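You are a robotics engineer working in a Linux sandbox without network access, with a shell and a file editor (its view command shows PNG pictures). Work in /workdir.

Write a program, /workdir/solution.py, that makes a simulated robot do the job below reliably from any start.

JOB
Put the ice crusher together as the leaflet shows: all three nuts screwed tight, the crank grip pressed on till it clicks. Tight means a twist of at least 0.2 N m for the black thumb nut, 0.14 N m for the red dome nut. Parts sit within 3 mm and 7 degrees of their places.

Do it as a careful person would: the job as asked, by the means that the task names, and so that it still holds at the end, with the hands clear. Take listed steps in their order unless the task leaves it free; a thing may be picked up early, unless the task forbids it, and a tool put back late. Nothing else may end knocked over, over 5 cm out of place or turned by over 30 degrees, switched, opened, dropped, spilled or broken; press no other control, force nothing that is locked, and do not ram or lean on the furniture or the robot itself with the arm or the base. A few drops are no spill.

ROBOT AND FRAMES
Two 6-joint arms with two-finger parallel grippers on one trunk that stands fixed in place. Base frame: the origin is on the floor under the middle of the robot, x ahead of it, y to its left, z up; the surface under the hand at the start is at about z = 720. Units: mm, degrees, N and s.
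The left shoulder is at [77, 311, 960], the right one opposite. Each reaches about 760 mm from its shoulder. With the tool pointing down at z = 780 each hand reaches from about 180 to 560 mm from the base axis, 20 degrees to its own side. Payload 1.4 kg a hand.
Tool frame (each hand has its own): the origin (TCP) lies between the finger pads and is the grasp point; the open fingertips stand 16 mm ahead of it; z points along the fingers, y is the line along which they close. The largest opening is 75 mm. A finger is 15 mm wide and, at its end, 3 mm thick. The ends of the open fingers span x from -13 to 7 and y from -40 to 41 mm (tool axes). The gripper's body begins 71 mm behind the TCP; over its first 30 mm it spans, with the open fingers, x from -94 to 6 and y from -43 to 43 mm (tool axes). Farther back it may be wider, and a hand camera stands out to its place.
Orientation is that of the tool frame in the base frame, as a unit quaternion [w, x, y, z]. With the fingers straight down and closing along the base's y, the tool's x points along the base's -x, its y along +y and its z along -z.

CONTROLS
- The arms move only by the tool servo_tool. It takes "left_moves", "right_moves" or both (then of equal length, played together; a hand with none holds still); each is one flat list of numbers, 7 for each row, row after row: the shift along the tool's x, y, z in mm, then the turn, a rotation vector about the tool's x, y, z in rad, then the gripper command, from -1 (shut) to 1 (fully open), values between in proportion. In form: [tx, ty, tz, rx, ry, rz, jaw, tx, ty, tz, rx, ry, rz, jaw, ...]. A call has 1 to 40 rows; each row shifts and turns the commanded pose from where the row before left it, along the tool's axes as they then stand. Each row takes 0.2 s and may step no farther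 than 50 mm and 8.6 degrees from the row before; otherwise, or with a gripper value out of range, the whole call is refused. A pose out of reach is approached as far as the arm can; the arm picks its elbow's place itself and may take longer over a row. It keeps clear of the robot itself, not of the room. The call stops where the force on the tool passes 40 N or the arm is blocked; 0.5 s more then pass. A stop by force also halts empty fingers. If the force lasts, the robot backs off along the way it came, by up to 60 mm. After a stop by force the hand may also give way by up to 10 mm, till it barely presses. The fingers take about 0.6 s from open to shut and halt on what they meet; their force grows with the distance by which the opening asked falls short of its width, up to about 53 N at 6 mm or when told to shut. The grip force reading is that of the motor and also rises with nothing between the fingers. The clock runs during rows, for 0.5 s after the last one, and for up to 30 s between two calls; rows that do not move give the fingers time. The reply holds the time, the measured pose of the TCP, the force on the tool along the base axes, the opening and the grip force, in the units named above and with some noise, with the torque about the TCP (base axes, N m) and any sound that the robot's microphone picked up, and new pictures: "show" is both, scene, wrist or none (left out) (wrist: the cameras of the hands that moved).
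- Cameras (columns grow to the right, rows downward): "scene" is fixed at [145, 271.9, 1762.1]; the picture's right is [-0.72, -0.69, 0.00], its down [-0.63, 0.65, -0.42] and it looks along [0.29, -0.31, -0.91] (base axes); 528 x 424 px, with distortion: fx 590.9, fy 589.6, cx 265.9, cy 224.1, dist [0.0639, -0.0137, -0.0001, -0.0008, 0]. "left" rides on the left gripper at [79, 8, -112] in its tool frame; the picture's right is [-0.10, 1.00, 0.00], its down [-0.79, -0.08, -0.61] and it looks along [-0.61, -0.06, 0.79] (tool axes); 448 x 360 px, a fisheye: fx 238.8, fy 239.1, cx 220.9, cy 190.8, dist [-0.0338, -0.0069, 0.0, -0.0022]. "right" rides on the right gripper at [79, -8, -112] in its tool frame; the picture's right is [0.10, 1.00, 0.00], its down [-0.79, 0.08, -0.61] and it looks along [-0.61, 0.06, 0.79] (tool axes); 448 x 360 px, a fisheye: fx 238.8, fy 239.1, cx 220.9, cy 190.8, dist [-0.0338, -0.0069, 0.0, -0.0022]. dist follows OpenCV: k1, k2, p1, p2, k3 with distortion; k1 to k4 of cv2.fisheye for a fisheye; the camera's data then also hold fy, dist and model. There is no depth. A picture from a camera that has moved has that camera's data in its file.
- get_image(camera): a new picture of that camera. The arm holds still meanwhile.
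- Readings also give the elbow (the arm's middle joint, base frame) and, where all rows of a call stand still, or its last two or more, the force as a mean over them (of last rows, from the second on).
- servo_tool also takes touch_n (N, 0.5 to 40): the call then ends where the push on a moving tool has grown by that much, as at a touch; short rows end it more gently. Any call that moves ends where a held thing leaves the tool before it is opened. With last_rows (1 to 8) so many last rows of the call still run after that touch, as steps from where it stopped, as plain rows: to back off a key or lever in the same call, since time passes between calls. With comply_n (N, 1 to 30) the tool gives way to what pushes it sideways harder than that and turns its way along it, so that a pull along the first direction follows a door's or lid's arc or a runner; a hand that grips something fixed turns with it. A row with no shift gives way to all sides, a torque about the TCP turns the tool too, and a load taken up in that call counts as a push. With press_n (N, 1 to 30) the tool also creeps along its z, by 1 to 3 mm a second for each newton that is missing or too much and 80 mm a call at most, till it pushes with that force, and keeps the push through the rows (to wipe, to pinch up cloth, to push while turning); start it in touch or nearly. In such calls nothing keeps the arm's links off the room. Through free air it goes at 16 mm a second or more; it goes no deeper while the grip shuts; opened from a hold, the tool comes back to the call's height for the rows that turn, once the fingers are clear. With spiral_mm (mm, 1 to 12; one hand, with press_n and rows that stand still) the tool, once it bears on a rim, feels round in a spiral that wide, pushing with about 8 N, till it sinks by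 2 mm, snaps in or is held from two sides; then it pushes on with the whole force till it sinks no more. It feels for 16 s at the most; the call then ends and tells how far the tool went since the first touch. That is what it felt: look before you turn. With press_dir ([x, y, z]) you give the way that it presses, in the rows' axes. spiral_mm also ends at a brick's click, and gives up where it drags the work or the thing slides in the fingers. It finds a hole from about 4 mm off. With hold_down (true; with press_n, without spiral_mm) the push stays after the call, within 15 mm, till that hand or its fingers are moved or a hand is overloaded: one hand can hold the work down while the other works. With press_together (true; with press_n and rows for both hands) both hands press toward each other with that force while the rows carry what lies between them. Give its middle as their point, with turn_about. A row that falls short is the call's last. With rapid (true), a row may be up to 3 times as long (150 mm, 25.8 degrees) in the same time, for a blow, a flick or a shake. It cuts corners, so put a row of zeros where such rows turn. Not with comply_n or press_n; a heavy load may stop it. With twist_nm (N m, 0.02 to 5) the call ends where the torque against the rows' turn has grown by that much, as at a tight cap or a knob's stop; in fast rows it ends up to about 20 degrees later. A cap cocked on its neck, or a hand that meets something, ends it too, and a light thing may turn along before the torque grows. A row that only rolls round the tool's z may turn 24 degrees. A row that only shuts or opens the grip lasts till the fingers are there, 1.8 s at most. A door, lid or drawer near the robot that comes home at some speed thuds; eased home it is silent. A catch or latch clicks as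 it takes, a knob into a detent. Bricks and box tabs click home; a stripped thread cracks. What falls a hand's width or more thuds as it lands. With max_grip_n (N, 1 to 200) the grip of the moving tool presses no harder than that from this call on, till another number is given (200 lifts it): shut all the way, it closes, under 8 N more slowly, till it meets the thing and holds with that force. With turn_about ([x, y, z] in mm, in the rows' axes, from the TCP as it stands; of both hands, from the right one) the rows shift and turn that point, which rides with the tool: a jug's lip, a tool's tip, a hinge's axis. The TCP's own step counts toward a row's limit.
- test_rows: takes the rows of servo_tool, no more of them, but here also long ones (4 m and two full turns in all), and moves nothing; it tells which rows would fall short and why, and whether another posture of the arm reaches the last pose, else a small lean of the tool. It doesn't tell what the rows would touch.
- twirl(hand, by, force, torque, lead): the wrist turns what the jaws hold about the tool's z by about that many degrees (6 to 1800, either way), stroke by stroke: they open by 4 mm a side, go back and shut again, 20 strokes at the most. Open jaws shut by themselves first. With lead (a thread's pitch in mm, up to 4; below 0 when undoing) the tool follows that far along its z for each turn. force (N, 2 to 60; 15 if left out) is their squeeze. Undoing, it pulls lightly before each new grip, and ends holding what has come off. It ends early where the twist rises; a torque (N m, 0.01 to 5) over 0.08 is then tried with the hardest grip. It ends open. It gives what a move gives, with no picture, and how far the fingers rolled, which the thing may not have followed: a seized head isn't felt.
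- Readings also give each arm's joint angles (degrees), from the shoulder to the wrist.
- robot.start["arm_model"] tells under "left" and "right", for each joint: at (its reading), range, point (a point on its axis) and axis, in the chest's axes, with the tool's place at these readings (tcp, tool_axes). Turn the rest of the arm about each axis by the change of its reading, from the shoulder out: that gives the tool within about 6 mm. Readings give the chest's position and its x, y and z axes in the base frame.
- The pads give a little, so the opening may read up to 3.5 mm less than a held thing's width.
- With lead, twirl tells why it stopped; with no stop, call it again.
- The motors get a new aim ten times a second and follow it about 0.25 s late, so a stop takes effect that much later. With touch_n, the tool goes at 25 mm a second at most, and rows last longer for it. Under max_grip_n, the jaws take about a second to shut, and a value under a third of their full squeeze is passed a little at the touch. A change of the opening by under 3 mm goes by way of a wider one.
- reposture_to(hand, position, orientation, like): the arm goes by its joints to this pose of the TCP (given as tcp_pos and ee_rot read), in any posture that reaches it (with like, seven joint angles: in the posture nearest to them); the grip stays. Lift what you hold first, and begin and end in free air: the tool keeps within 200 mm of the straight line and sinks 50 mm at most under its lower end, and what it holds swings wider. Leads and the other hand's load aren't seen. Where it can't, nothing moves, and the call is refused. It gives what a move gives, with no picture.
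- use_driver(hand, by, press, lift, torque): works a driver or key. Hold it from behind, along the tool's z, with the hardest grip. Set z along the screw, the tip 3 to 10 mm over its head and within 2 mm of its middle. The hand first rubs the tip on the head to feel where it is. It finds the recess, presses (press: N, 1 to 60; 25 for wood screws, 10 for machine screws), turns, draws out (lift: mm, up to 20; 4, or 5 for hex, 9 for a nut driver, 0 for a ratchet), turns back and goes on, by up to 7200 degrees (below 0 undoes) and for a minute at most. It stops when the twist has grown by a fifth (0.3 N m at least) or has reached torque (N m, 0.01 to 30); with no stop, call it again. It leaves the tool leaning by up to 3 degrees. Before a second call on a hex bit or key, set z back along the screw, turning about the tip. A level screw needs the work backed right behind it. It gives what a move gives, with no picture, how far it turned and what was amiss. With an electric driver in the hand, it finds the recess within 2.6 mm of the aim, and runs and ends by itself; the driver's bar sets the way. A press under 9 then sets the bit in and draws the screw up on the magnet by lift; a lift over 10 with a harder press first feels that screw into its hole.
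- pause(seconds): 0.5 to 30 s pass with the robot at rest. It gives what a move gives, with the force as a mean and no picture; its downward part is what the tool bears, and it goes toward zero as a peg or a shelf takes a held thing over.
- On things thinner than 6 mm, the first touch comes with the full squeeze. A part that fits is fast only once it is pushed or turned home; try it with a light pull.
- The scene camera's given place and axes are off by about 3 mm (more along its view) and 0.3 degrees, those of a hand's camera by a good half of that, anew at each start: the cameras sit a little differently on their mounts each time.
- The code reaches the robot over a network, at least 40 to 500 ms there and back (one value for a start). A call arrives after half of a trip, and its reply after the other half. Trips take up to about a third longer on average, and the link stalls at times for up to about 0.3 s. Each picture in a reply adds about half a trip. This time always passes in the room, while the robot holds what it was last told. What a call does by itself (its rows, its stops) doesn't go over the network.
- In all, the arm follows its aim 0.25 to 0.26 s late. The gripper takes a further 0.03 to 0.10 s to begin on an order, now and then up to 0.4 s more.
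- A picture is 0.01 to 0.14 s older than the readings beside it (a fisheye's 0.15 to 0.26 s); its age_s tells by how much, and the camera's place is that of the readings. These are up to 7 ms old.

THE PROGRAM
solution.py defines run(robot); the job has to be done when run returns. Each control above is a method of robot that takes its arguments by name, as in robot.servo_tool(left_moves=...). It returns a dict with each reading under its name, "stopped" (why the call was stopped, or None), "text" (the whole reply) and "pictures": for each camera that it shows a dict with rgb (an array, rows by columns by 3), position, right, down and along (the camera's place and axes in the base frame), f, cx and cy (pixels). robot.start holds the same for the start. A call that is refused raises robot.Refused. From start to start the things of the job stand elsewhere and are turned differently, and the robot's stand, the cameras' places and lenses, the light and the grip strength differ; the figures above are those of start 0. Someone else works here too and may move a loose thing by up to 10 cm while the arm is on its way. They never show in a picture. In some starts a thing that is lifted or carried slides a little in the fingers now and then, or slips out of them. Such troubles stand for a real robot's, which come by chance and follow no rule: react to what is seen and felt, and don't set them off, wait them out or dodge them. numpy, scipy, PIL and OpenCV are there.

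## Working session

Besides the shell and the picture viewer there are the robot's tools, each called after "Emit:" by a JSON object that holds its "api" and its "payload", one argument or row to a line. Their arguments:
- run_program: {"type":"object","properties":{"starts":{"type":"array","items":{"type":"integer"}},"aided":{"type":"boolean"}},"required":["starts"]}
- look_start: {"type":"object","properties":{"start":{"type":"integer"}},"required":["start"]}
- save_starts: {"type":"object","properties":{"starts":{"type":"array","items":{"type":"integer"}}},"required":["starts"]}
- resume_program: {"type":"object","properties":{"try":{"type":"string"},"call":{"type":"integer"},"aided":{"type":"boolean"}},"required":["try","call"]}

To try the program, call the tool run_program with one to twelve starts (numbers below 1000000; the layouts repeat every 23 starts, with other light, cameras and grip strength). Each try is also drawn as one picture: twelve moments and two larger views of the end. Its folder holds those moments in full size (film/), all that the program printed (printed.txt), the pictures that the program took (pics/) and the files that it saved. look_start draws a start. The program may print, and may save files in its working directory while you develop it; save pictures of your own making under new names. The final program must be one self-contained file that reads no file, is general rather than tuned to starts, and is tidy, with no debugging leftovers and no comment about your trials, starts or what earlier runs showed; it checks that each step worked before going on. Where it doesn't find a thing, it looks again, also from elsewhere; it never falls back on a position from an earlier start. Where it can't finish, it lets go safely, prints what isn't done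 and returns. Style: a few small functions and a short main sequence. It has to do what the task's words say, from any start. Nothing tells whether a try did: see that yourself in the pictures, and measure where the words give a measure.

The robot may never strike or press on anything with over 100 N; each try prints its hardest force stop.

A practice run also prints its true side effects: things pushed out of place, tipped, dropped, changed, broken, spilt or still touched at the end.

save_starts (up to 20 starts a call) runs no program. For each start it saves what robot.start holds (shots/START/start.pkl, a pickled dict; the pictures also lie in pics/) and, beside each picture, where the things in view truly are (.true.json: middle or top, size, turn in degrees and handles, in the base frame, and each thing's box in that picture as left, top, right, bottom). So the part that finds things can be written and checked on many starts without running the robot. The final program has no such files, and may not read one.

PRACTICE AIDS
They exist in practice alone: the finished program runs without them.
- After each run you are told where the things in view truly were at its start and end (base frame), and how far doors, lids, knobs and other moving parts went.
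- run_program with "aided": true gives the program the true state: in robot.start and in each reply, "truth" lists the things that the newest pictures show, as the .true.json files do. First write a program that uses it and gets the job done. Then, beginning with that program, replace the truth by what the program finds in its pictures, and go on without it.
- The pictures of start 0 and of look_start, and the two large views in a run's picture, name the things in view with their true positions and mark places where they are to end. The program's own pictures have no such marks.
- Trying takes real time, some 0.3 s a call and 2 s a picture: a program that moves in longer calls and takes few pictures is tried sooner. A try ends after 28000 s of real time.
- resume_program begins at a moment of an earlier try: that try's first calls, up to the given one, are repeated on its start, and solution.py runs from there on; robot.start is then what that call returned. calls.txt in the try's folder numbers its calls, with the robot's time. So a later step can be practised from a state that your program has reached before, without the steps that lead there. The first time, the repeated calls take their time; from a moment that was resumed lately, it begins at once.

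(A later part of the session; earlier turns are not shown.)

Emit:
{"api": "run_program", "payload": {
  "starts": [80,81,82,83,84,85,86,87,88,89,90,91]
}}

```text
start 80: the program ran to its end; ended at 2400 s after 1238 calls; force stops 0; side effects: none; picture: runs/046_start80/film.png
truly, at the start (base frame, mm): crusher stand middle [582.0, 14.0, 803.0], turned -90.0 degrees; steel catch cup middle [497.0, 174.0, 763.0], turned 180.0 degrees; red mill housing middle [567.0, 259.0, 792.0], turned 0.0 degrees; brass bush middle [722.0, 97.0, 726.0], turned 147.0 degrees; toothed ring middle [384.0, 258.0, 748.0], turned 61.0 degrees; toothed rotor middle [489.0, 25.0, 778.0], turned -39.0 degrees; white hopper middle [567.0, -231.0, 754.0], turned 0.0 degrees; blue hopper lid middle [434.0, -152.0, 741.0], turned 0.0 degrees; crank arm middle [415.0, 118.0, 740.0], turned 91.0 degrees; black thumb nut middle [352.0, -27.0, 728.0], turned -140.0 degrees; black thumb nut middle [730.0, 51.0, 728.0], turned -86.0 degrees; red dome nut middle [412.0, -246.0, 739.0], turned 180.0 degrees; black crank grip middle [336.0, -96.0, 737.0], turned 138.0 degrees; crusher parts board middle [522.0, 14.0, 724.0], turned -90.0 degrees; folded teal t-shirt middle [502.0, -485.0, 749.0], turned 1.0 degrees; folded teal t-shirt middle [497.0, -468.0, 729.0], turned -1.0 degrees
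truly, at the end (base frame, mm): crusher stand middle [499.0, 21.0, 803.0], turned -109.0 degrees; steel catch cup middle [499.0, 21.0, 779.0], turned 161.0 degrees; red mill housing middle [498.0, 21.0, 882.0], turned -109.0 degrees; toothed rotor middle [498.0, 21.0, 886.0], turned -46.0 degrees; white hopper middle [499.0, 22.0, 878.0], turned 71.0 degrees; blue hopper lid middle [499.0, 21.0, 909.0], turned 28.0 degrees; crank arm middle [509.0, 50.0, 935.0], turned 70.0 degrees; black thumb nut middle [524.0, 95.0, 872.0], turned -174.0 degrees; black thumb nut middle [474.0, -53.0, 872.0], turned -118.0 degrees; red dome nut middle [498.0, 21.0, 946.0], turned -154.0 degrees; black crank grip middle [520.0, 81.0, 950.0], turned 177.0 degrees; folded teal t-shirt middle [502.0, -485.0, 749.0], turned 1.0 degrees; folded teal t-shirt middle [497.0, -468.0, 729.0], turned -1.0 degrees; teal t-shirt middle [590.0, 478.0, 734.0]
Setback: the lid is not where it should be.
The ice crusher is put together.

start 81: the program ran to its end; ended at 1851 s after 940 calls; force stops 0; side effects: none; picture: runs/046_start81/film.png
truly, at the start (base frame, mm): crusher stand middle [482.0, -36.0, 803.0], turned -90.0 degrees; steel catch cup middle [427.0, 132.0, 763.0], turned -92.0 degrees; red mill housing middle [467.0, 209.0, 792.0], turned 0.0 degrees; brass bush middle [246.0, -191.0, 726.0], turned -43.0 degrees; toothed ring middle [303.0, 174.0, 748.0], turned 20.0 degrees; toothed rotor middle [606.0, 20.0, 769.0], turned -176.0 degrees; white hopper middle [467.0, -281.0, 754.0], turned 0.0 degrees; blue hopper lid middle [363.0, -110.0, 741.0], turned 10.0 degrees; crank arm middle [339.0, 16.0, 740.0], turned 165.0 degrees; black thumb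 nut middle [320.0, -201.0, 736.0], turned -135.0 degrees; black thumb nut middle [617.0, -105.0, 728.0], turned -19.0 degrees; red dome nut middle [243.0, -37.0, 730.0], turned -144.0 degrees; black crank grip middle [276.0, -127.0, 746.0], turned 153.0 degrees; teal t-shirt middle [490.0, 428.0, 734.0]; crusher parts board middle [422.0, -36.0, 724.0], turned -90.0 degrees; folded teal t-shirt middle [402.0, -535.0, 749.0], turned 1.0 degrees
truly, at the end (base frame, mm): crusher stand middle [482.0, -37.0, 803.0], turned -90.0 degrees; steel catch cup middle [482.0, -36.0, 779.0], turned -119.0 degrees; red mill housing middle [481.0, -37.0, 882.0], turned -90.0 degrees; white hopper middle [481.0, -37.0, 878.0], turned 90.0 degrees; blue hopper lid middle [481.0, -37.0, 909.0], turned 9.0 degrees; crank arm middle [482.0, -6.0, 935.0], turned 90.0 degrees; black thumb nut middle [482.0, -115.0, 872.0], turned -162.0 degrees; black thumb nut middle [482.0, 41.0, 872.0], turned -61.0 degrees; red dome nut middle [481.0, -37.0, 946.0], turned -78.0 degrees; black crank grip middle [482.0, 27.0, 950.0], turned 145.0 degrees; folded teal t-shirt middle [402.0, -535.0, 749.0], turned 1.0 degrees; folded teal t-shirt middle [397.0, -517.0, 729.0], turned -1.0 degrees; teal t-shirt middle [490.0, 428.0, 734.0]
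The ice crusher is put together.

start 82: the program ran to its end; ended at 2339 s after 1149 calls; force stops 0; side effects: none; picture: runs/046_start82/film.png
truly, at the start (base frame, mm): crusher stand middle [532.0, -36.0, 803.0], turned -90.0 degrees; steel catch cup middle [498.0, 136.0, 763.0], turned -12.0 degrees; red mill housing middle [517.0, 209.0, 792.0], turned 0.0 degrees; brass bush middle [329.0, 301.0, 726.0], turned -74.0 degrees; toothed ring middle [328.0, 90.0, 748.0], turned 104.0 degrees; toothed rotor middle [674.0, -95.0, 769.0], turned 38.0 degrees; white hopper middle [517.0, -281.0, 754.0], turned 0.0 degrees; blue hopper lid middle [397.0, -201.0, 741.0], turned 180.0 degrees; crank arm middle [400.0, -15.0, 740.0], turned 77.0 degrees; black thumb nut middle [295.0, -140.0, 728.0], turned 163.0 degrees; black thumb nut middle [588.0, 112.0, 736.0], turned 178.0 degrees; red dome nut middle [389.0, -95.0, 739.0], turned 77.0 degrees; black crank grip middle [341.0, -17.0, 746.0], turned -31.0 degrees; crusher parts board middle [472.0, -36.0, 724.0], turned -90.0 degrees
truly, at the end (base frame, mm): crusher stand middle [533.0, -36.0, 803.0], turned -90.0 degrees; steel catch cup middle [534.0, -36.0, 779.0], turned -42.0 degrees; red mill housing middle [532.0, -37.0, 882.0], turned -90.0 degrees; white hopper middle [533.0, -36.0, 878.0], turned 90.0 degrees; blue hopper lid middle [533.0, -36.0, 909.0], turned -165.0 degrees; crank arm middle [533.0, -6.0, 935.0], turned 88.0 degrees; black thumb nut middle [533.0, -114.0, 872.0], turned 105.0 degrees; black thumb nut middle [533.0, 42.0, 872.0], turned 134.0 degrees; red dome nut middle [532.0, -37.0, 946.0], turned 76.0 degrees; black crank grip middle [534.0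, 27.0, 950.0], turned -34.0 degrees; folded teal t-shirt middle [452.0, -535.0, 749.0], turned 1.0 degrees; folded teal t-shirt middle [447.0, -518.0, 729.0], turned -1.0 degrees; teal t-shirt middle [540.0, 428.0, 734.0]
The ice crusher is put together.

start 83: the program ran to its end; ended at 2600 s after 1122 calls; force stops 0; side effects: none; picture: runs/046_start83/film.png
truly, at the start (base frame, mm): crusher stand middle [482.0, 14.0, 803.0], turned -90.0 degrees; steel catch cup middle [452.0, 179.0, 763.0], turned 85.0 degrees; red mill housing middle [467.0, 259.0, 792.0], turned 0.0 degrees; brass bush middle [443.0, -144.0, 735.0], turned -153.0 degrees; toothed ring middle [333.0, 212.0, 748.0], turned 161.0 degrees; toothed rotor middle [591.0, 100.0, 769.0], turned 40.0 degrees; white hopper middle [467.0, -231.0, 754.0], turned 0.0 degrees; blue hopper lid middle [347.0, -151.0, 741.0], turned 180.0 degrees; crank arm middle [311.0, 116.0, 740.0], turned 50.0 degrees; black thumb nut middle [589.0, -13.0, 732.0], turned -85.0 degrees; black thumb nut middle [378.0, -22.0, 736.0], turned -2.0 degrees; red dome nut middle [298.0, -212.0, 739.0], turned -148.0 degrees; black crank grip middle [545.0, -103.0, 746.0], turned 123.0 degrees; crusher parts board middle [422.0, 14.0, 724.0], turned -90.0 degrees; folded teal t-shirt middle [402.0, -485.0, 749.0], turned 1.0 degrees; folded teal t-shirt middle [397.0, -467.0, 729.0], turned -1.0 degrees
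truly, at the end (base frame, mm): crusher stand middle [482.0, 13.0, 803.0], turned -90.0 degrees; steel catch cup middle [483.0, 14.0, 779.0], turned 85.0 degrees; red mill housing middle [482.0, 14.0, 882.0], turned -90.0 degrees; white hopper middle [482.0, 13.0, 878.0], turned 90.0 degrees; blue hopper lid middle [481.0, 13.0, 909.0], turned -150.0 degrees; crank arm middle [481.0, 44.0, 935.0], turned 91.0 degrees; black thumb nut middle [482.0, -65.0, 872.0], turned -162.0 degrees; black thumb nut middle [483.0, 91.0, 872.0], turned -14.0 degrees; red dome nut middle [482.0, 14.0, 946.0], turned -117.0 degrees; black crank grip middle [481.0, 77.0, 950.0], turned 74.0 degrees; folded teal t-shirt middle [402.0, -485.0, 749.0], turned 1.0 degrees; folded teal t-shirt middle [397.0, -467.0, 729.0], turned -1.0 degrees; teal t-shirt middle [490.0, 478.0, 734.0]
Setback: the nut is not where it should be.
The ice crusher is put together.

start 84: the program ran to its end; ended at 2681 s after 1138 calls; force stops 0; side effects: none; picture: runs/046_start84/film.png
truly, at the start (base frame, mm): crusher stand middle [637.0, 32.0, 803.0], turned 140.0 degrees; steel catch cup middle [497.0, 174.0, 763.0], turned 180.0 degrees; red mill housing middle [567.0, 259.0, 792.0], turned 0.0 degrees; brass bush middle [347.0, 227.0, 726.0], turned -29.0 degrees; toothed ring middle [414.0, 254.0, 748.0], turned 180.0 degrees; toothed rotor middle [400.0, 386.0, 769.0], turned -74.0 degrees; white hopper middle [567.0, -231.0, 754.0], turned 0.0 degrees; blue hopper lid middle [447.0, -151.0, 741.0], turned 180.0 degrees; crank arm middle [447.0, 44.0, 740.0], turned 172.0 degrees; black thumb nut middle [705.0, -251.0, 728.0], turned 84.0 degrees; black thumb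 nut middle [381.0, -56.0, 736.0], turned 95.0 degrees; red dome nut middle [605.0, -141.0, 739.0], turned 134.0 degrees; black crank grip middle [330.0, 116.0, 737.0], turned -124.0 degrees; crusher parts board middle [522.0, 14.0, 724.0], turned -90.0 degrees
truly, at the end (base frame, mm): crusher stand middle [501.0, 8.0, 803.0], turned 97.0 degrees; steel catch cup middle [501.0, 7.0, 779.0], turned 142.0 degrees; red mill housing middle [500.0, 9.0, 882.0], turned -83.0 degrees; white hopper middle [501.0, 9.0, 878.0], turned 97.0 degrees; blue hopper lid middle [500.0, 9.0, 909.0], turned -172.0 degrees; crank arm middle [496.0, 40.0, 935.0], turned 97.0 degrees; black thumb nut middle [491.0, 85.0, 872.0], turned 60.0 degrees; black thumb nut middle [511.0, -69.0, 872.0], turned 36.0 degrees; red dome nut middle [500.0, 9.0, 946.0], turned 159.0 degrees; black crank grip middle [492.0, 73.0, 950.0], turned -106.0 degrees; folded teal t-shirt middle [502.0, -485.0, 749.0], turned 1.0 degrees; folded teal t-shirt middle [497.0, -468.0, 729.0], turned -1.0 degrees; teal t-shirt middle [590.0, 478.0, 734.0]
Setback: the ring has slipped out.
Setback: the rotor is not where it should be.
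The ice crusher is put together.

start 85: the program ran to its end; ended at 2306 s after 1094 calls; force stops 0; side effects: none; picture: runs/046_start85/film.png
truly, at the start (base frame, mm): crusher stand middle [482.0, 14.0, 803.0], turned -90.0 degrees; steel catch cup middle [381.0, 160.0, 763.0], turned 87.0 degrees; red mill housing middle [467.0, 259.0, 792.0], turned 0.0 degrees; brass bush middle [286.0, -51.0, 735.0], turned 26.0 degrees; toothed ring middle [287.0, 39.0, 748.0], turned -133.0 degrees; toothed rotor middle [612.0, 84.0, 769.0], turned 147.0 degrees; white hopper middle [467.0, -231.0, 754.0], turned 0.0 degrees; blue hopper lid middle [347.0, -151.0, 741.0], turned 180.0 degrees; crank arm middle [591.0, -41.0, 734.0], turned -77.0 degrees; black thumb nut middle [488.0, 190.0, 736.0], turned -2.0 degrees; black thumb nut middle [538.0, -104.0, 736.0], turned -95.0 degrees; red dome nut middle [401.0, -13.0, 739.0], turned 100.0 degrees; black crank grip middle [280.0, -191.0, 746.0], turned 45.0 degrees; teal t-shirt middle [490.0, 478.0, 734.0]; crusher parts board middle [422.0, 14.0, 724.0], turned -90.0 degrees; folded teal t-shirt middle [402.0, -485.0, 749.0], turned 1.0 degrees
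truly, at the end (base frame, mm): crusher stand middle [484.0, 16.0, 803.0], turned -90.0 degrees; steel catch cup middle [485.0, 16.0, 779.0], turned 102.0 degrees; red mill housing middle [484.0, 17.0, 882.0], turned -90.0 degrees; toothed rotor middle [484.0, 17.0, 886.0], turned 146.0 degrees; white hopper middle [484.0, 16.0, 878.0], turned 90.0 degrees; blue hopper lid middle [483.0, 17.0, 909.0], turned -149.0 degrees; crank arm middle [484.0, -14.0, 935.0], turned -90.0 degrees; black thumb nut middle [485.0, 94.0, 872.0], turned -46.0 degrees; black thumb nut middle [484.0, -62.0, 872.0], turned 175.0 degrees; red dome nut middle [484.0, 17.0, 946.0], turned 130.0 degrees; black crank grip middle [484.0, -47.0, 950.0], turned 76.0 degrees; folded teal t-shirt middle [402.0, -485.0, 749.0], turned 1.0 degrees; folded teal t-shirt middle [397.0, -467.0, 729.0], turned -1.0 degrees; teal t-shirt middle [490.0, 478.0, 734.0]
The ice crusher is put together.

start 86: the program ran to its end; ended at 2073 s after 870 calls; force stops 0; side effects: none; picture: runs/046_start86/film.png
truly, at the start (base frame, mm): crusher stand middle [430.0, -403.0, 803.0], turned 45.0 degrees; steel catch cup middle [488.0, -192.0, 763.0], turned -121.0 degrees; red mill housing middle [657.0, -272.0, 792.0], turned -90.0 degrees; brass bush middle [466.0, -105.0, 735.0], turned 87.0 degrees; toothed ring middle [601.0, -135.0, 748.0], turned -142.0 degrees; toothed rotor middle [546.0, -465.0, 769.0], turned 17.0 degrees; white hopper middle [273.0, -529.0, 754.0], turned -45.0 degrees; blue hopper lid middle [245.0, -387.0, 741.0], turned 135.0 degrees; crank arm middle [410.0, -288.0, 740.0], turned 45.0 degrees; black thumb nut middle [389.0, -622.0, 728.0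], turned 173.0 degrees; black thumb nut middle [339.0, -158.0, 728.0], turned -122.0 degrees; red dome nut middle [188.0, -351.0, 739.0], turned -106.0 degrees; black crank grip middle [240.0, -253.0, 737.0], turned -159.0 degrees; crusher parts board middle [415.0, -324.0, 724.0], turned -135.0 degrees; folded teal t-shirt middle [48.0, -662.0, 749.0], turned -44.0 degrees; folded teal t-shirt middle [56.0, -646.0, 729.0], turned -46.0 degrees
truly, at the end (base frame, mm): crusher stand middle [430.0, -403.0, 803.0], turned 45.0 degrees; steel catch cup middle [430.0, -403.0, 779.0], turned -167.0 degrees; red mill housing middle [429.0, -403.0, 882.0], turned -135.0 degrees; brass bush middle [429.0, -403.0, 831.0], turned 43.0 degrees; toothed ring middle [429.0, -404.0, 842.0], turned -172.0 degrees; toothed rotor middle [429.0, -403.0, 886.0], turned -17.0 degrees; white hopper middle [429.0, -403.0, 878.0], turned 45.0 degrees; blue hopper lid middle [429.0, -404.0, 909.0], turned -151.0 degrees; crank arm middle [451.0, -382.0, 935.0], turned 44.0 degrees; black thumb nut middle [375.0, -458.0, 872.0], turned 158.0 degrees; black thumb nut middle [486.0, -348.0, 872.0], turned -169.0 degrees; red dome nut middle [429.0, -403.0, 946.0], turned -121.0 degrees; black crank grip middle [475.0, -359.0, 950.0], turned 101.0 degrees; crusher parts board middle [415.0, -324.0, 724.0], turned -135.0 degrees; folded teal t-shirt middle [48.0, -662.0, 749.0], turned -44.0 degrees; folded teal t-shirt middle [56.0, -646.0, 729.0], turned -46.0 degrees
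Setback: the nut is not where it should be.
The ice crusher is put together.

start 87: the program ran to its end; ended at 2308 s after 1081 calls; force stops 0; side effects: none; picture: runs/046_start87/film.png
truly, at the start (base frame, mm): crusher stand middle [482.0, 14.0, 803.0], turned -90.0 degrees; steel catch cup middle [615.0, 58.0, 754.0], turned -111.0 degrees; red mill housing middle [467.0, 259.0, 792.0], turned 0.0 degrees; brass bush middle [360.0, 224.0, 735.0], turned 175.0 degrees; toothed ring middle [253.0, 278.0, 745.0], turned 98.0 degrees; toothed rotor middle [248.0, 135.0, 769.0], turned 22.0 degrees; white hopper middle [561.0, -159.0, 754.0], turned 0.0 degrees; blue hopper lid middle [347.0, -151.0, 741.0], turned 180.0 degrees; crank arm middle [455.0, 191.0, 740.0], turned 175.0 degrees; black thumb nut middle [582.0, 199.0, 730.0], turned 95.0 degrees; black thumb nut middle [237.0, -107.0, 728.0], turned -55.0 degrees; red dome nut middle [235.0, 26.0, 730.0], turned -73.0 degrees; black crank grip middle [361.0, 263.0, 746.0], turned -14.0 degrees; crusher parts board middle [422.0, 14.0, 724.0], turned -90.0 degrees; teal t-shirt middle [490.0, 478.0, 734.0]
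truly, at the end (base frame, mm): crusher stand middle [482.0, 14.0, 803.0], turned -90.0 degrees; steel catch cup middle [483.0, 14.0, 779.0], turned -96.0 degrees; red mill housing middle [482.0, 13.0, 882.0], turned -90.0 degrees; white hopper middle [483.0, 13.0, 878.0], turned 90.0 degrees; blue hopper lid middle [481.0, 13.0, 909.0], turned -149.0 degrees; crank arm middle [482.0, 44.0, 935.0], turned 89.0 degrees; black thumb nut middle [483.0, 92.0, 872.0], turned 0.0 degrees; black thumb nut middle [482.0, -64.0, 872.0], turned -144.0 degrees; red dome nut middle [482.0, 13.0, 946.0], turned -10.0 degrees; black crank grip middle [483.0, 77.0, 950.0], turned -60.0 degrees; folded teal t-shirt middle [402.0, -485.0, 749.0], turned 1.0 degrees; folded teal t-shirt middle [397.0, -467.0, 729.0], turned -1.0 degrees; teal t-shirt middle [490.0, 478.0, 734.0]
Setback: the nut does not sit right.
The ice crusher is put together.

start 88: the program ran to its end; ended at 2507 s after 1401 calls; force stops 0; side effects: none; picture: runs/046_start88/film.png
truly, at the start (base frame, mm): crusher stand middle [644.0, 1.0, 801.0], turned -174.0 degrees; steel catch cup middle [663.0, 171.0, 763.0], turned 56.0 degrees; red mill housing middle [567.0, 259.0, 792.0], turned 0.0 degrees; brass bush middle [353.0, 105.0, 726.0], turned 144.0 degrees; toothed ring middle [429.0, 259.0, 748.0], turned -81.0 degrees; toothed rotor middle [456.0, 122.0, 778.0], turned 56.0 degrees; white hopper middle [567.0, -231.0, 754.0], turned 0.0 degrees; blue hopper lid middle [447.0, -151.0, 741.0], turned 180.0 degrees; crank arm middle [465.0, 24.0, 740.0], turned 155.0 degrees; black thumb nut middle [506.0, -39.0, 736.0], turned -75.0 degrees; black thumb nut middle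 [574.0, -109.0, 736.0], turned -44.0 degrees; red dome nut middle [457.0, -62.0, 739.0], turned -24.0 degrees; black crank grip middle [353.0, 201.0, 737.0], turned 115.0 degrees; crusher parts board middle [522.0, 14.0, 724.0], turned -90.0 degrees; folded teal t-shirt middle [502.0, -485.0, 749.0], turned 1.0 degrees; folded teal t-shirt middle [497.0, -468.0, 729.0], turned -1.0 degrees
truly, at the end (base frame, mm): crusher stand middle [526.0, 43.0, 803.0], turned -109.0 degrees; steel catch cup middle [527.0, 43.0, 779.0], turned 37.0 degrees; red mill housing middle [526.0, 44.0, 882.0], turned -109.0 degrees; white hopper middle [527.0, 44.0, 878.0], turned 71.0 degrees; blue hopper lid middle [525.0, 44.0, 909.0], turned -170.0 degrees; crank arm middle [536.0, 73.0, 935.0], turned 70.0 degrees; black thumb nut middle [552.0, 117.0, 872.0], turned -62.0 degrees; black thumb nut middle [500.0, -30.0, 872.0], turned -81.0 degrees; red dome nut middle [526.0, 44.0, 946.0], turned -66.0 degrees; black crank grip middle [548.0, 104.0, 950.0], turned 121.0 degrees; folded teal t-shirt middle [502.0, -485.0, 749.0], turned 1.0 degrees; folded teal t-shirt middle [497.0, -468.0, 729.0], turned -1.0 degrees; teal t-shirt middle [590.0, 478.0, 734.0]
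Setback: the dome did not come up.
The ice crusher is put together.

start 89: the program ran to its end; ended at 2498 s after 1160 calls; force stops 0; side effects: none; picture: runs/046_start89/film.png
truly, at the start (base frame, mm): crusher stand middle [457.0, -296.0, 803.0], turned -135.0 degrees; steel catch cup middle [510.0, -122.0, 763.0], turned 135.0 degrees; red mill housing middle [620.0, -112.0, 792.0], turned -45.0 degrees; brass bush middle [492.0, 30.0, 735.0], turned -154.0 degrees; toothed ring middle [524.0, 78.0, 744.0], turned -112.0 degrees; toothed rotor middle [662.0, -303.0, 769.0], turned 117.0 degrees; white hopper middle [377.0, -479.0, 754.0], turned -58.0 degrees; blue hopper lid middle [232.0, -266.0, 741.0], turned 47.0 degrees; crank arm middle [396.0, -120.0, 740.0], turned 10.0 degrees; black thumb nut middle [644.0, -231.0, 736.0], turned 32.0 degrees; black thumb nut middle [527.0, -391.0, 728.0], turned 98.0 degrees; red dome nut middle [272.0, -150.0, 730.0], turned -86.0 degrees; black crank grip middle [531.0, -35.0, 746.0], turned -44.0 degrees; crusher parts board middle [415.0, -253.0, 724.0], turned -135.0 degrees
truly, at the end (base frame, mm): crusher stand middle [459.0, -296.0, 803.0], turned -135.0 degrees; steel catch cup middle [458.0, -295.0, 779.0], turned 102.0 degrees; red mill housing middle [457.0, -296.0, 882.0], turned -135.0 degrees; white hopper middle [458.0, -296.0, 878.0], turned 45.0 degrees; blue hopper lid middle [457.0, -295.0, 909.0], turned -40.0 degrees; crank arm middle [480.0, -274.0, 935.0], turned 43.0 degrees; black thumb nut middle [514.0, -241.0, 872.0], turned 62.0 degrees; black thumb nut middle [403.0, -351.0, 872.0], turned 51.0 degrees; red dome nut middle [458.0, -296.0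, 946.0], turned 173.0 degrees; black crank grip middle [504.0, -252.0, 950.0], turned -43.0 degrees; folded teal t-shirt middle [48.0, -591.0, 749.0], turned -44.0 degrees; folded teal t-shirt middle [56.0, -576.0, 729.0], turned -46.0 degrees; crusher parts board middle [416.0, -253.0, 724.0], turned -135.0 degrees; teal t-shirt middle [289.0, -832.0, 733.0]
Setback: the cup has slipped out.
Setback: the hopper has missed the studs.
Setback: the nut has slipped.
Setback: the grip is not where it should be.
The ice crusher is put together.

start 90: the program ran to its end; ended at 2130 s after 1031 calls; force stops 0; side effects: none; picture: runs/046_start90/film.png
truly, at the start (base frame, mm): crusher stand middle [482.0, 14.0, 803.0], turned -90.0 degrees; steel catch cup middle [397.0, 174.0, 763.0], turned 180.0 degrees; red mill housing middle [467.0, 259.0, 792.0], turned 0.0 degrees; brass bush middle [336.0, -5.0, 735.0], turned -153.0 degrees; toothed ring middle [247.0, 321.0, 744.0], turned -4.0 degrees; toothed rotor middle [302.0, 123.0, 778.0], turned 161.0 degrees; white hopper middle [467.0, -231.0, 754.0], turned 0.0 degrees; blue hopper lid middle [302.0, -118.0, 741.0], turned -82.0 degrees; crank arm middle [396.0, 83.0, 740.0], turned 78.0 degrees; black thumb nut middle [285.0, -2.0, 736.0], turned -51.0 degrees; black thumb nut middle [601.0, -165.0, 728.0], turned 57.0 degrees; red dome nut middle [289.0, 44.0, 739.0], turned -2.0 degrees; black crank grip middle [591.0, 1.0, 737.0], turned 173.0 degrees; crusher parts board middle [422.0, 14.0, 724.0], turned -90.0 degrees; folded teal t-shirt middle [402.0, -485.0, 749.0], turned 1.0 degrees; folded teal t-shirt middle [397.0, -467.0, 729.0], turned -1.0 degrees
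truly, at the end (base frame, mm): crusher stand middle [482.0, 13.0, 803.0], turned -90.0 degrees; steel catch cup middle [482.0, 13.0, 779.0], turned 180.0 degrees; red mill housing middle [482.0, 14.0, 882.0], turned -90.0 degrees; toothed rotor middle [481.0, 14.0, 886.0], turned 147.0 degrees; white hopper middle [482.0, 13.0, 878.0], turned 89.0 degrees; blue hopper lid middle [481.0, 14.0, 909.0], turned -54.0 degrees; crank arm middle [482.0, 45.0, 935.0], turned 89.0 degrees; black thumb nut middle [483.0, 91.0, 872.0], turned -49.0 degrees; black thumb nut middle [482.0, -65.0, 872.0], turned 45.0 degrees; red dome nut middle [482.0, 14.0, 946.0], turned -17.0 degrees; folded teal t-shirt middle [402.0, -485.0, 749.0], turned 1.0 degrees; folded teal t-shirt middle [397.0, -467.0, 729.0], turned -1.0 degrees; teal t-shirt middle [490.0, 478.0, 734.0]
Setback: the fingers missed the ring.
The ice crusher is put together.

start 91: the program ran to its end; ended at 2382 s after 1022 calls; force stops 0; side effects: none; picture: runs/046_start91/film.png
truly, at the start (base frame, mm): crusher stand middle [482.0, 14.0, 803.0], turned -90.0 degrees; steel catch cup middle [254.0, 48.0, 759.0], turned 116.0 degrees; red mill housing middle [363.0, 206.0, 792.0], turned 0.0 degrees; brass bush middle [438.0, -112.0, 735.0], turned 23.0 degrees; toothed ring middle [268.0, 306.0, 745.0], turned -14.0 degrees; toothed rotor middle [346.0, 282.0, 778.0], turned 33.0 degrees; white hopper middle [467.0, -231.0, 754.0], turned 0.0 degrees; blue hopper lid middle [356.0, -88.0, 741.0], turned -170.0 degrees; crank arm middle [591.0, -88.0, 736.0], turned 69.0 degrees; black thumb nut middle [600.0, -3.0, 728.0], turned -76.0 degrees; black thumb nut middle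 [620.0, 67.0, 728.0], turned 20.0 degrees; red dome nut middle [247.0, -86.0, 730.0], turned 35.0 degrees; black crank grip middle [274.0, 127.0, 746.0], turned 128.0 degrees; crusher parts board middle [422.0, 14.0, 724.0], turned -90.0 degrees; folded teal t-shirt middle [402.0, -485.0, 749.0], turned 1.0 degrees; folded teal t-shirt middle [397.0, -467.0, 729.0], turned -1.0 degrees
truly, at the end (base frame, mm): crusher stand middle [482.0, 14.0, 803.0], turned -90.0 degrees; steel catch cup middle [483.0, 14.0, 779.0], turned -5.0 degrees; red mill housing middle [481.0, 13.0, 882.0], turned -90.0 degrees; white hopper middle [482.0, 14.0, 878.0], turned 89.0 degrees; blue hopper lid middle [482.0, 14.0, 909.0], turned -141.0 degrees; crank arm middle [481.0, 43.0, 935.0], turned 90.0 degrees; black thumb nut middle [482.0, -64.0, 872.0], turned -120.0 degrees; black thumb nut middle [483.0, 92.0, 872.0], turned -38.0 degrees; black crank grip middle [482.0, 76.0, 950.0], turned 161.0 degrees; folded teal t-shirt middle [402.0, -485.0, 749.0], turned 1.0 degrees; folded teal t-shirt middle [397.0, -467.0, 729.0], turned -1.0 degrees; teal t-shirt middle [490.0, 478.0, 734.0]
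Setback: the nut is not where it should be.
The ice crusher is put together.
```

```bash
cd /workdir; cmp solution.py tmp/solution_046.py && cmp solution.py runs/046_start91/solution.py && echo same; python3 - <<'E'
import numpy as np,glob,cv2,os
N=None
# stand(x,y,turn), cup, housing, hopper, lid, dome, nut, nut, crank(x,y,turn), grip
D={80:[(499,21,-109),(499,21),(498,21),(499,22),(499,21),(498,21),(524,95),(474,-53),(509,50,70),(520,81)],
81:[(482,-37,-90),(482,-36),(481,-37),(481,-37),(481,-37),(481,-37),(482,-115),(482,41),(482,-6,90),(482,27)],
82:[(533,-36,-90),(534,-36),(532,-37),(533,-36),(533,-36),(532,-37),(533,-114),(533,42),(533,-6,88),(534,27)],
83:[(482,13,-90),(483,14),(482,14),(482,13),(481,13),(482,14),(482,-65),(483,91),(481,44,91),(481,77)],
84:[(501,8,97),(501,7),(500,9),(501,9),(500,9),(500,9),(491,85),(511,-69),(496,40,97),(492,73)],
85:[(484,16,-90),(485,16),(484,17),(484,16),(483,17),(484,17),(485,94),(484,-62),(484,-14,-90),(484,-47)],
86:[(430,-403,45),(430,-403),(429,-403),(429,-403),(429,-404),(429,-403),(375,-458),(486,-348),(451,-382,44),(475,-359)],
87:[(482,14,-90),(483,14),(482,13),(483,13),(481,13),(482,13),(483,92),(482,-64),(482,44,89),(483,77)],
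88:[(526,43,-109),(527,43),(526,44),(527,44),(525,44),(526,44),(552,117),(500,-30),(536,73,70),(548,104)],
89:[(459,-296,-135),(458,-295),(457,-296),(458,-296),(457,-295),(458,-296),(514,-241),(403,-351),(480,-274,43),(504,-252)],
90:[(482,13,-90),(482,13),(482,14),(482,13),(481,14),(482,14),(483,91),(482,-65),(482,45,89),N],
91:[(482,14,-90),(483,14),(481,13),(482,14),(482,14),N,(482,-64),(483,92),(481,43,90),(482,76)]}
u=lambda a:np.array([np.cos(np.radians(a)),np.sin(np.radians(a))])
T=[]
for k,v in D.items():
    s=np.array(v[0][:2]);a=u(v[0][2]); off=lambda p,r:min(np.linalg.norm(np.array(p[:2])-s-g*r*a) for g in(1,-1)) if p else -1
    print(k,'axis parts %.1f'%max(off(p,0) for p in v[1:6]),'nuts %.1f'%max(off(p,78) for p in v[6:8]),'crank %.1f mm %d deg'%(off(v[8],30.5),(v[8][2]-v[0][2]+90)%180-90),'grip %.1f'%off(v[9],63.5))
    f=max(glob.glob(f'runs/046_start{k}/pics/*.png'),key=lambda f:int(os.path.basename(f).split('_')[0]))
    im=cv2.resize(cv2.imread(f)[::-1,::-1][110:360,104:344],None,fx=1.4,fy=1.4,interpolation=cv2.INTER_CUBIC); im=np.uint8(np.clip(im*(110/np.median(im)),0,255)); cv2.putText(im,str(k),(4,18),0,.6,(0,255,255),2); T.append(im)
cv2.imwrite('tmp/ends.png',np.vstack([np.hstack(T[i:i+4]) for i in (0,4,8)]))
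E
grep -n -i "start [0-9]\|trial run\|earlier run\|debug\|todo\|open(\|pickle\|truth" solution.py; grep -n "#" solution.py | grep -v "# -----" | cut -c1-170
```

```text
same
80 axis parts 1.0 nuts 0.5 crank 0.2 mm -1 deg grip 0.3
81 axis parts 1.0 nuts 0.0 crank 0.5 mm 0 deg grip 0.5
82 axis parts 1.4 nuts 0.0 crank 0.5 mm -2 deg grip 1.1
83 axis parts 1.4 nuts 1.0 crank 1.1 mm 1 deg grip 1.1
84 axis parts 1.4 nuts 0.6 crank 2.2 mm 0 deg grip 2.3
85 axis parts 1.4 nuts 1.0 crank 0.5 mm 0 deg grip 0.5
86 axis parts 1.4 nuts 0.9 crank 0.8 mm -1 deg grip 0.9
87 axis parts 1.4 nuts 1.0 crank 0.5 mm -1 deg grip 1.1
88 axis parts 1.4 nuts 1.0 crank 1.2 mm -1 deg grip 1.6
89 axis parts 2.2 nuts 0.9 crank 0.7 mm -2 deg grip 0.9
90 axis parts 1.4 nuts 1.0 crank 1.5 mm -1 deg grip -1.0
91 axis parts 1.4 nuts 1.0 crank 1.8 mm 0 deg grip 1.5
91:# How each material looks from above and from the side.
247:TABLE, BOARD, PLATE = 720, 729, 744.5   # heights
248:STUD, PIN = 78.2, 62.4                  # from the shaft to a stud and to the crank's pin
294:# weight; the pinch's width, its distance from the axis and heights for the fingertips; the part beneath and the seat's
295:# height on it; heights over that seat at which the part first touches, clears all and is let go; and the share of its
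296:# edges that must show when it is seated.
313:WINGED = ('board', 'stand', 'housing', 'hopper', 'crank')           # the others are round
315:# The leaflet's order, with each seat's place along the part beneath.
339:# Each material's log of red over green, of blue over green and of brightness; and their spreads.
556:JERK = np.array([.25, .3, .45, .3, .3, .3])          # the least that a stuck joint moves when it breaks loose
557:STIFF = np.array([1.4, 1.4, 1.4, .175, .175, .175])  # N m for each degree by which a joint trails its command
1361:SURE = .16                              # the least support for a thing that is really there
1400:    for axis in [np.cross([0, 1, 0], pinch[2, :3]), pinch[2, :3]][:1 + flat]:       # the pads centre it and square it up
1504:LANDINGS = ((3, 0), (5.5, 0), (3, 1.5), (3, -1.5), (0, 0), (5.5, 2.5), (5.5, -2.5), (8, 0))      # how far short and aside
1506:LEAD_INS = {'lid': 10.2, 'crank': 9.8}                  # these first pass over a thinner tip that is so long
1507:SLACKS = {'lid': (1.3, 2.3), 'crank': (4.5, 5)}         # how high and how tilted a seated part may seem
1664:    if part.name == 'nut' and (local - seat.local)[2, 3] < rise - 5:        # upside down, it slides past the thread
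1812:TIGHT = {'nut': .34, 'dome': .24}       # N m beyond the joints' friction, with a margin
1895:PLAIN = .25                             # the least support for a thing that is newly found
1896:STRIKING = .54                          # the same for a fallen crank, which many things resemble
1897:FALLEN = 5                              # by so many edge points a fallen pose must beat an upright one
```

View /workdir/tmp/ends.png

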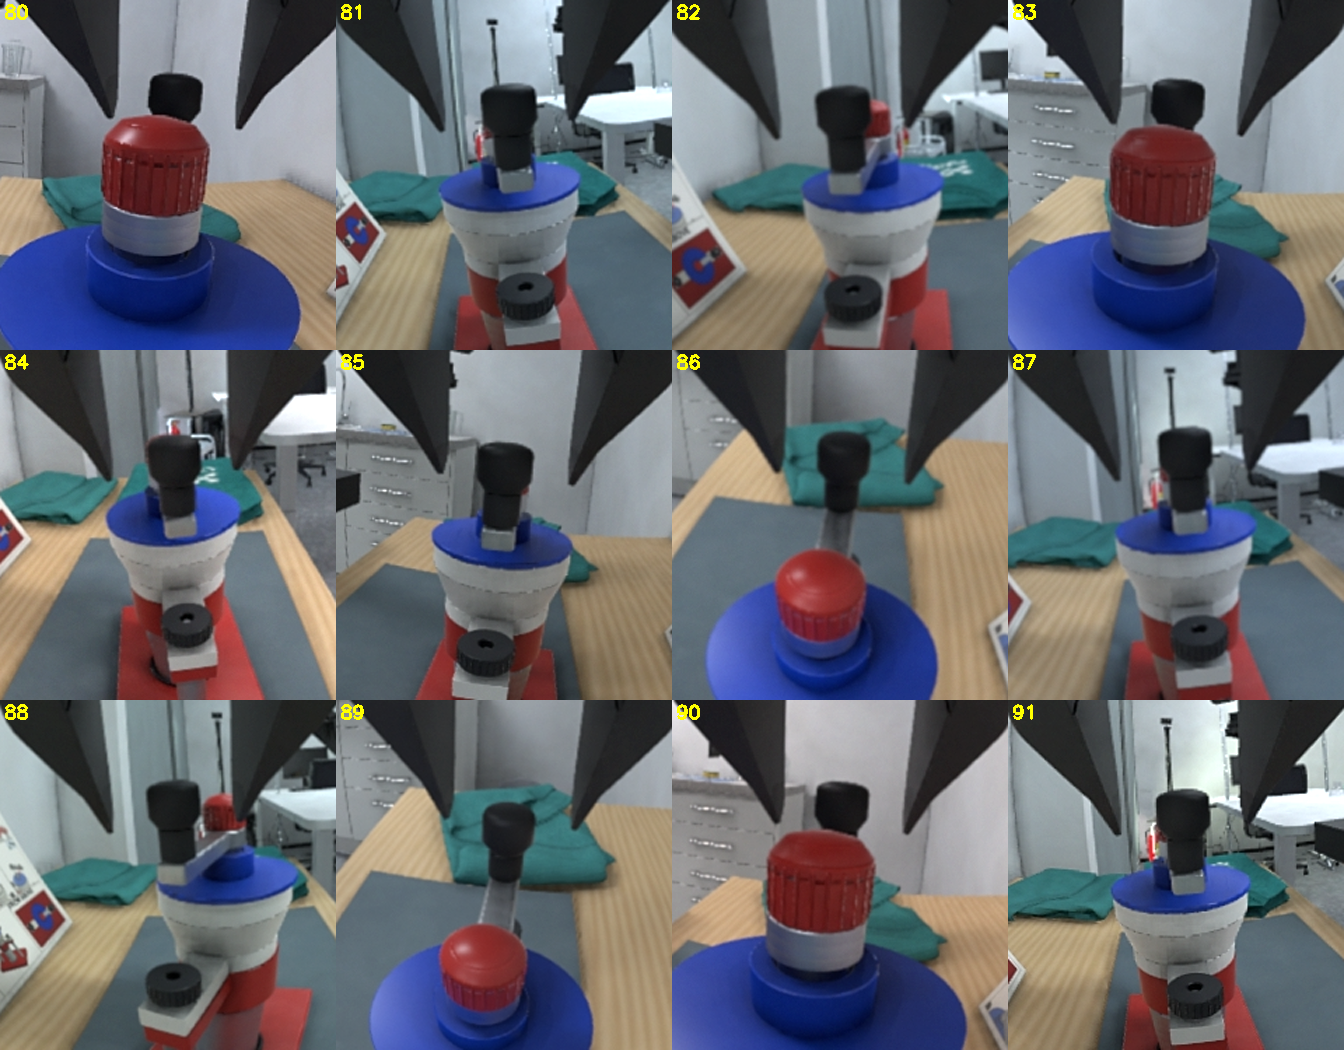

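```bash
cd /workdir && python3 - <<'E'
import numpy as np,glob,cv2,os
T=[]
for k in (90,91):
    fs=sorted(glob.glob(f'runs/046_start{k}/pics/*.png'),key=lambda f:int(os.path.basename(f).split('_')[0]))
    for f in fs[-5:-2]:
        im=cv2.imread(f)[::-1,::-1].copy(); im=np.uint8(np.clip(im*(100/np.median(im)),0,255)); cv2.putText(im,'%d %s'%(k,os.path.basename(f)),(4,18),0,.6,(0,255,255),2); T.append(im)
cv2.imwrite('tmp/ends2.png',np.vstack([np.hstack(T[i:i+3]) for i in (0,3)]))
E
```

```text
(no output)
```

View /workdir/tmp/ends2.png

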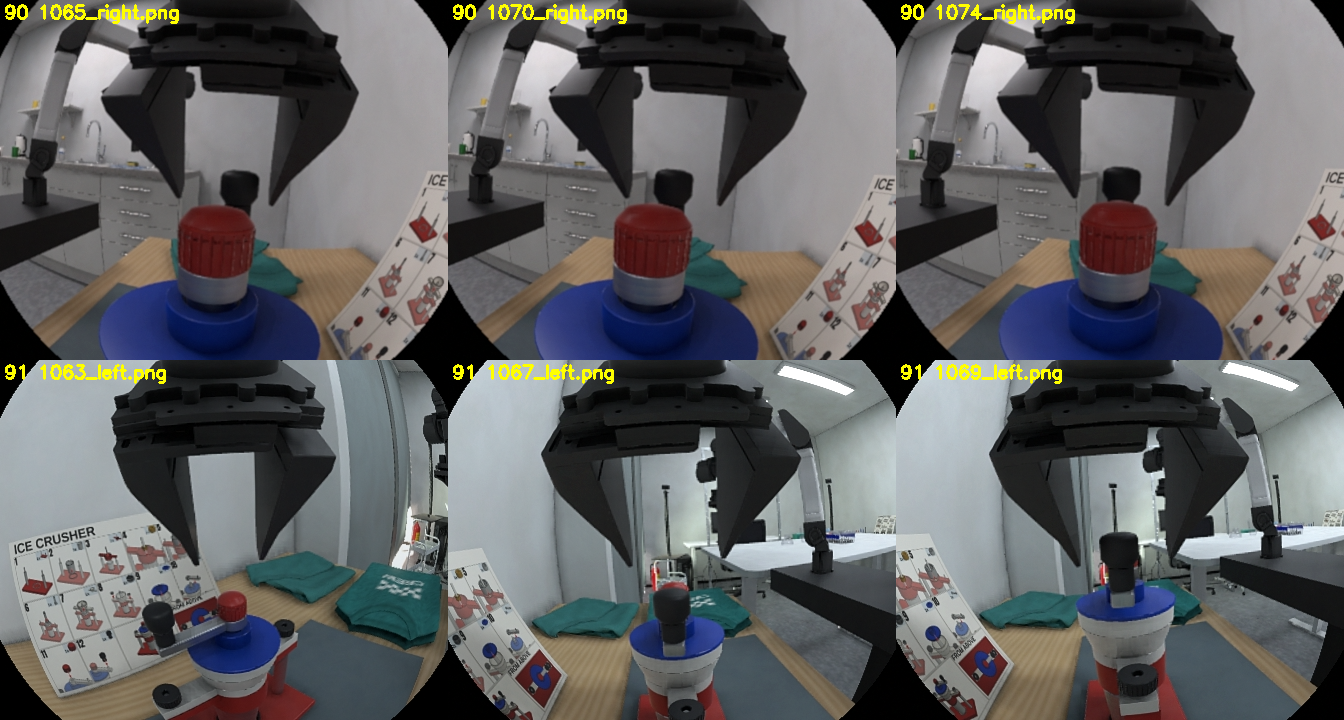

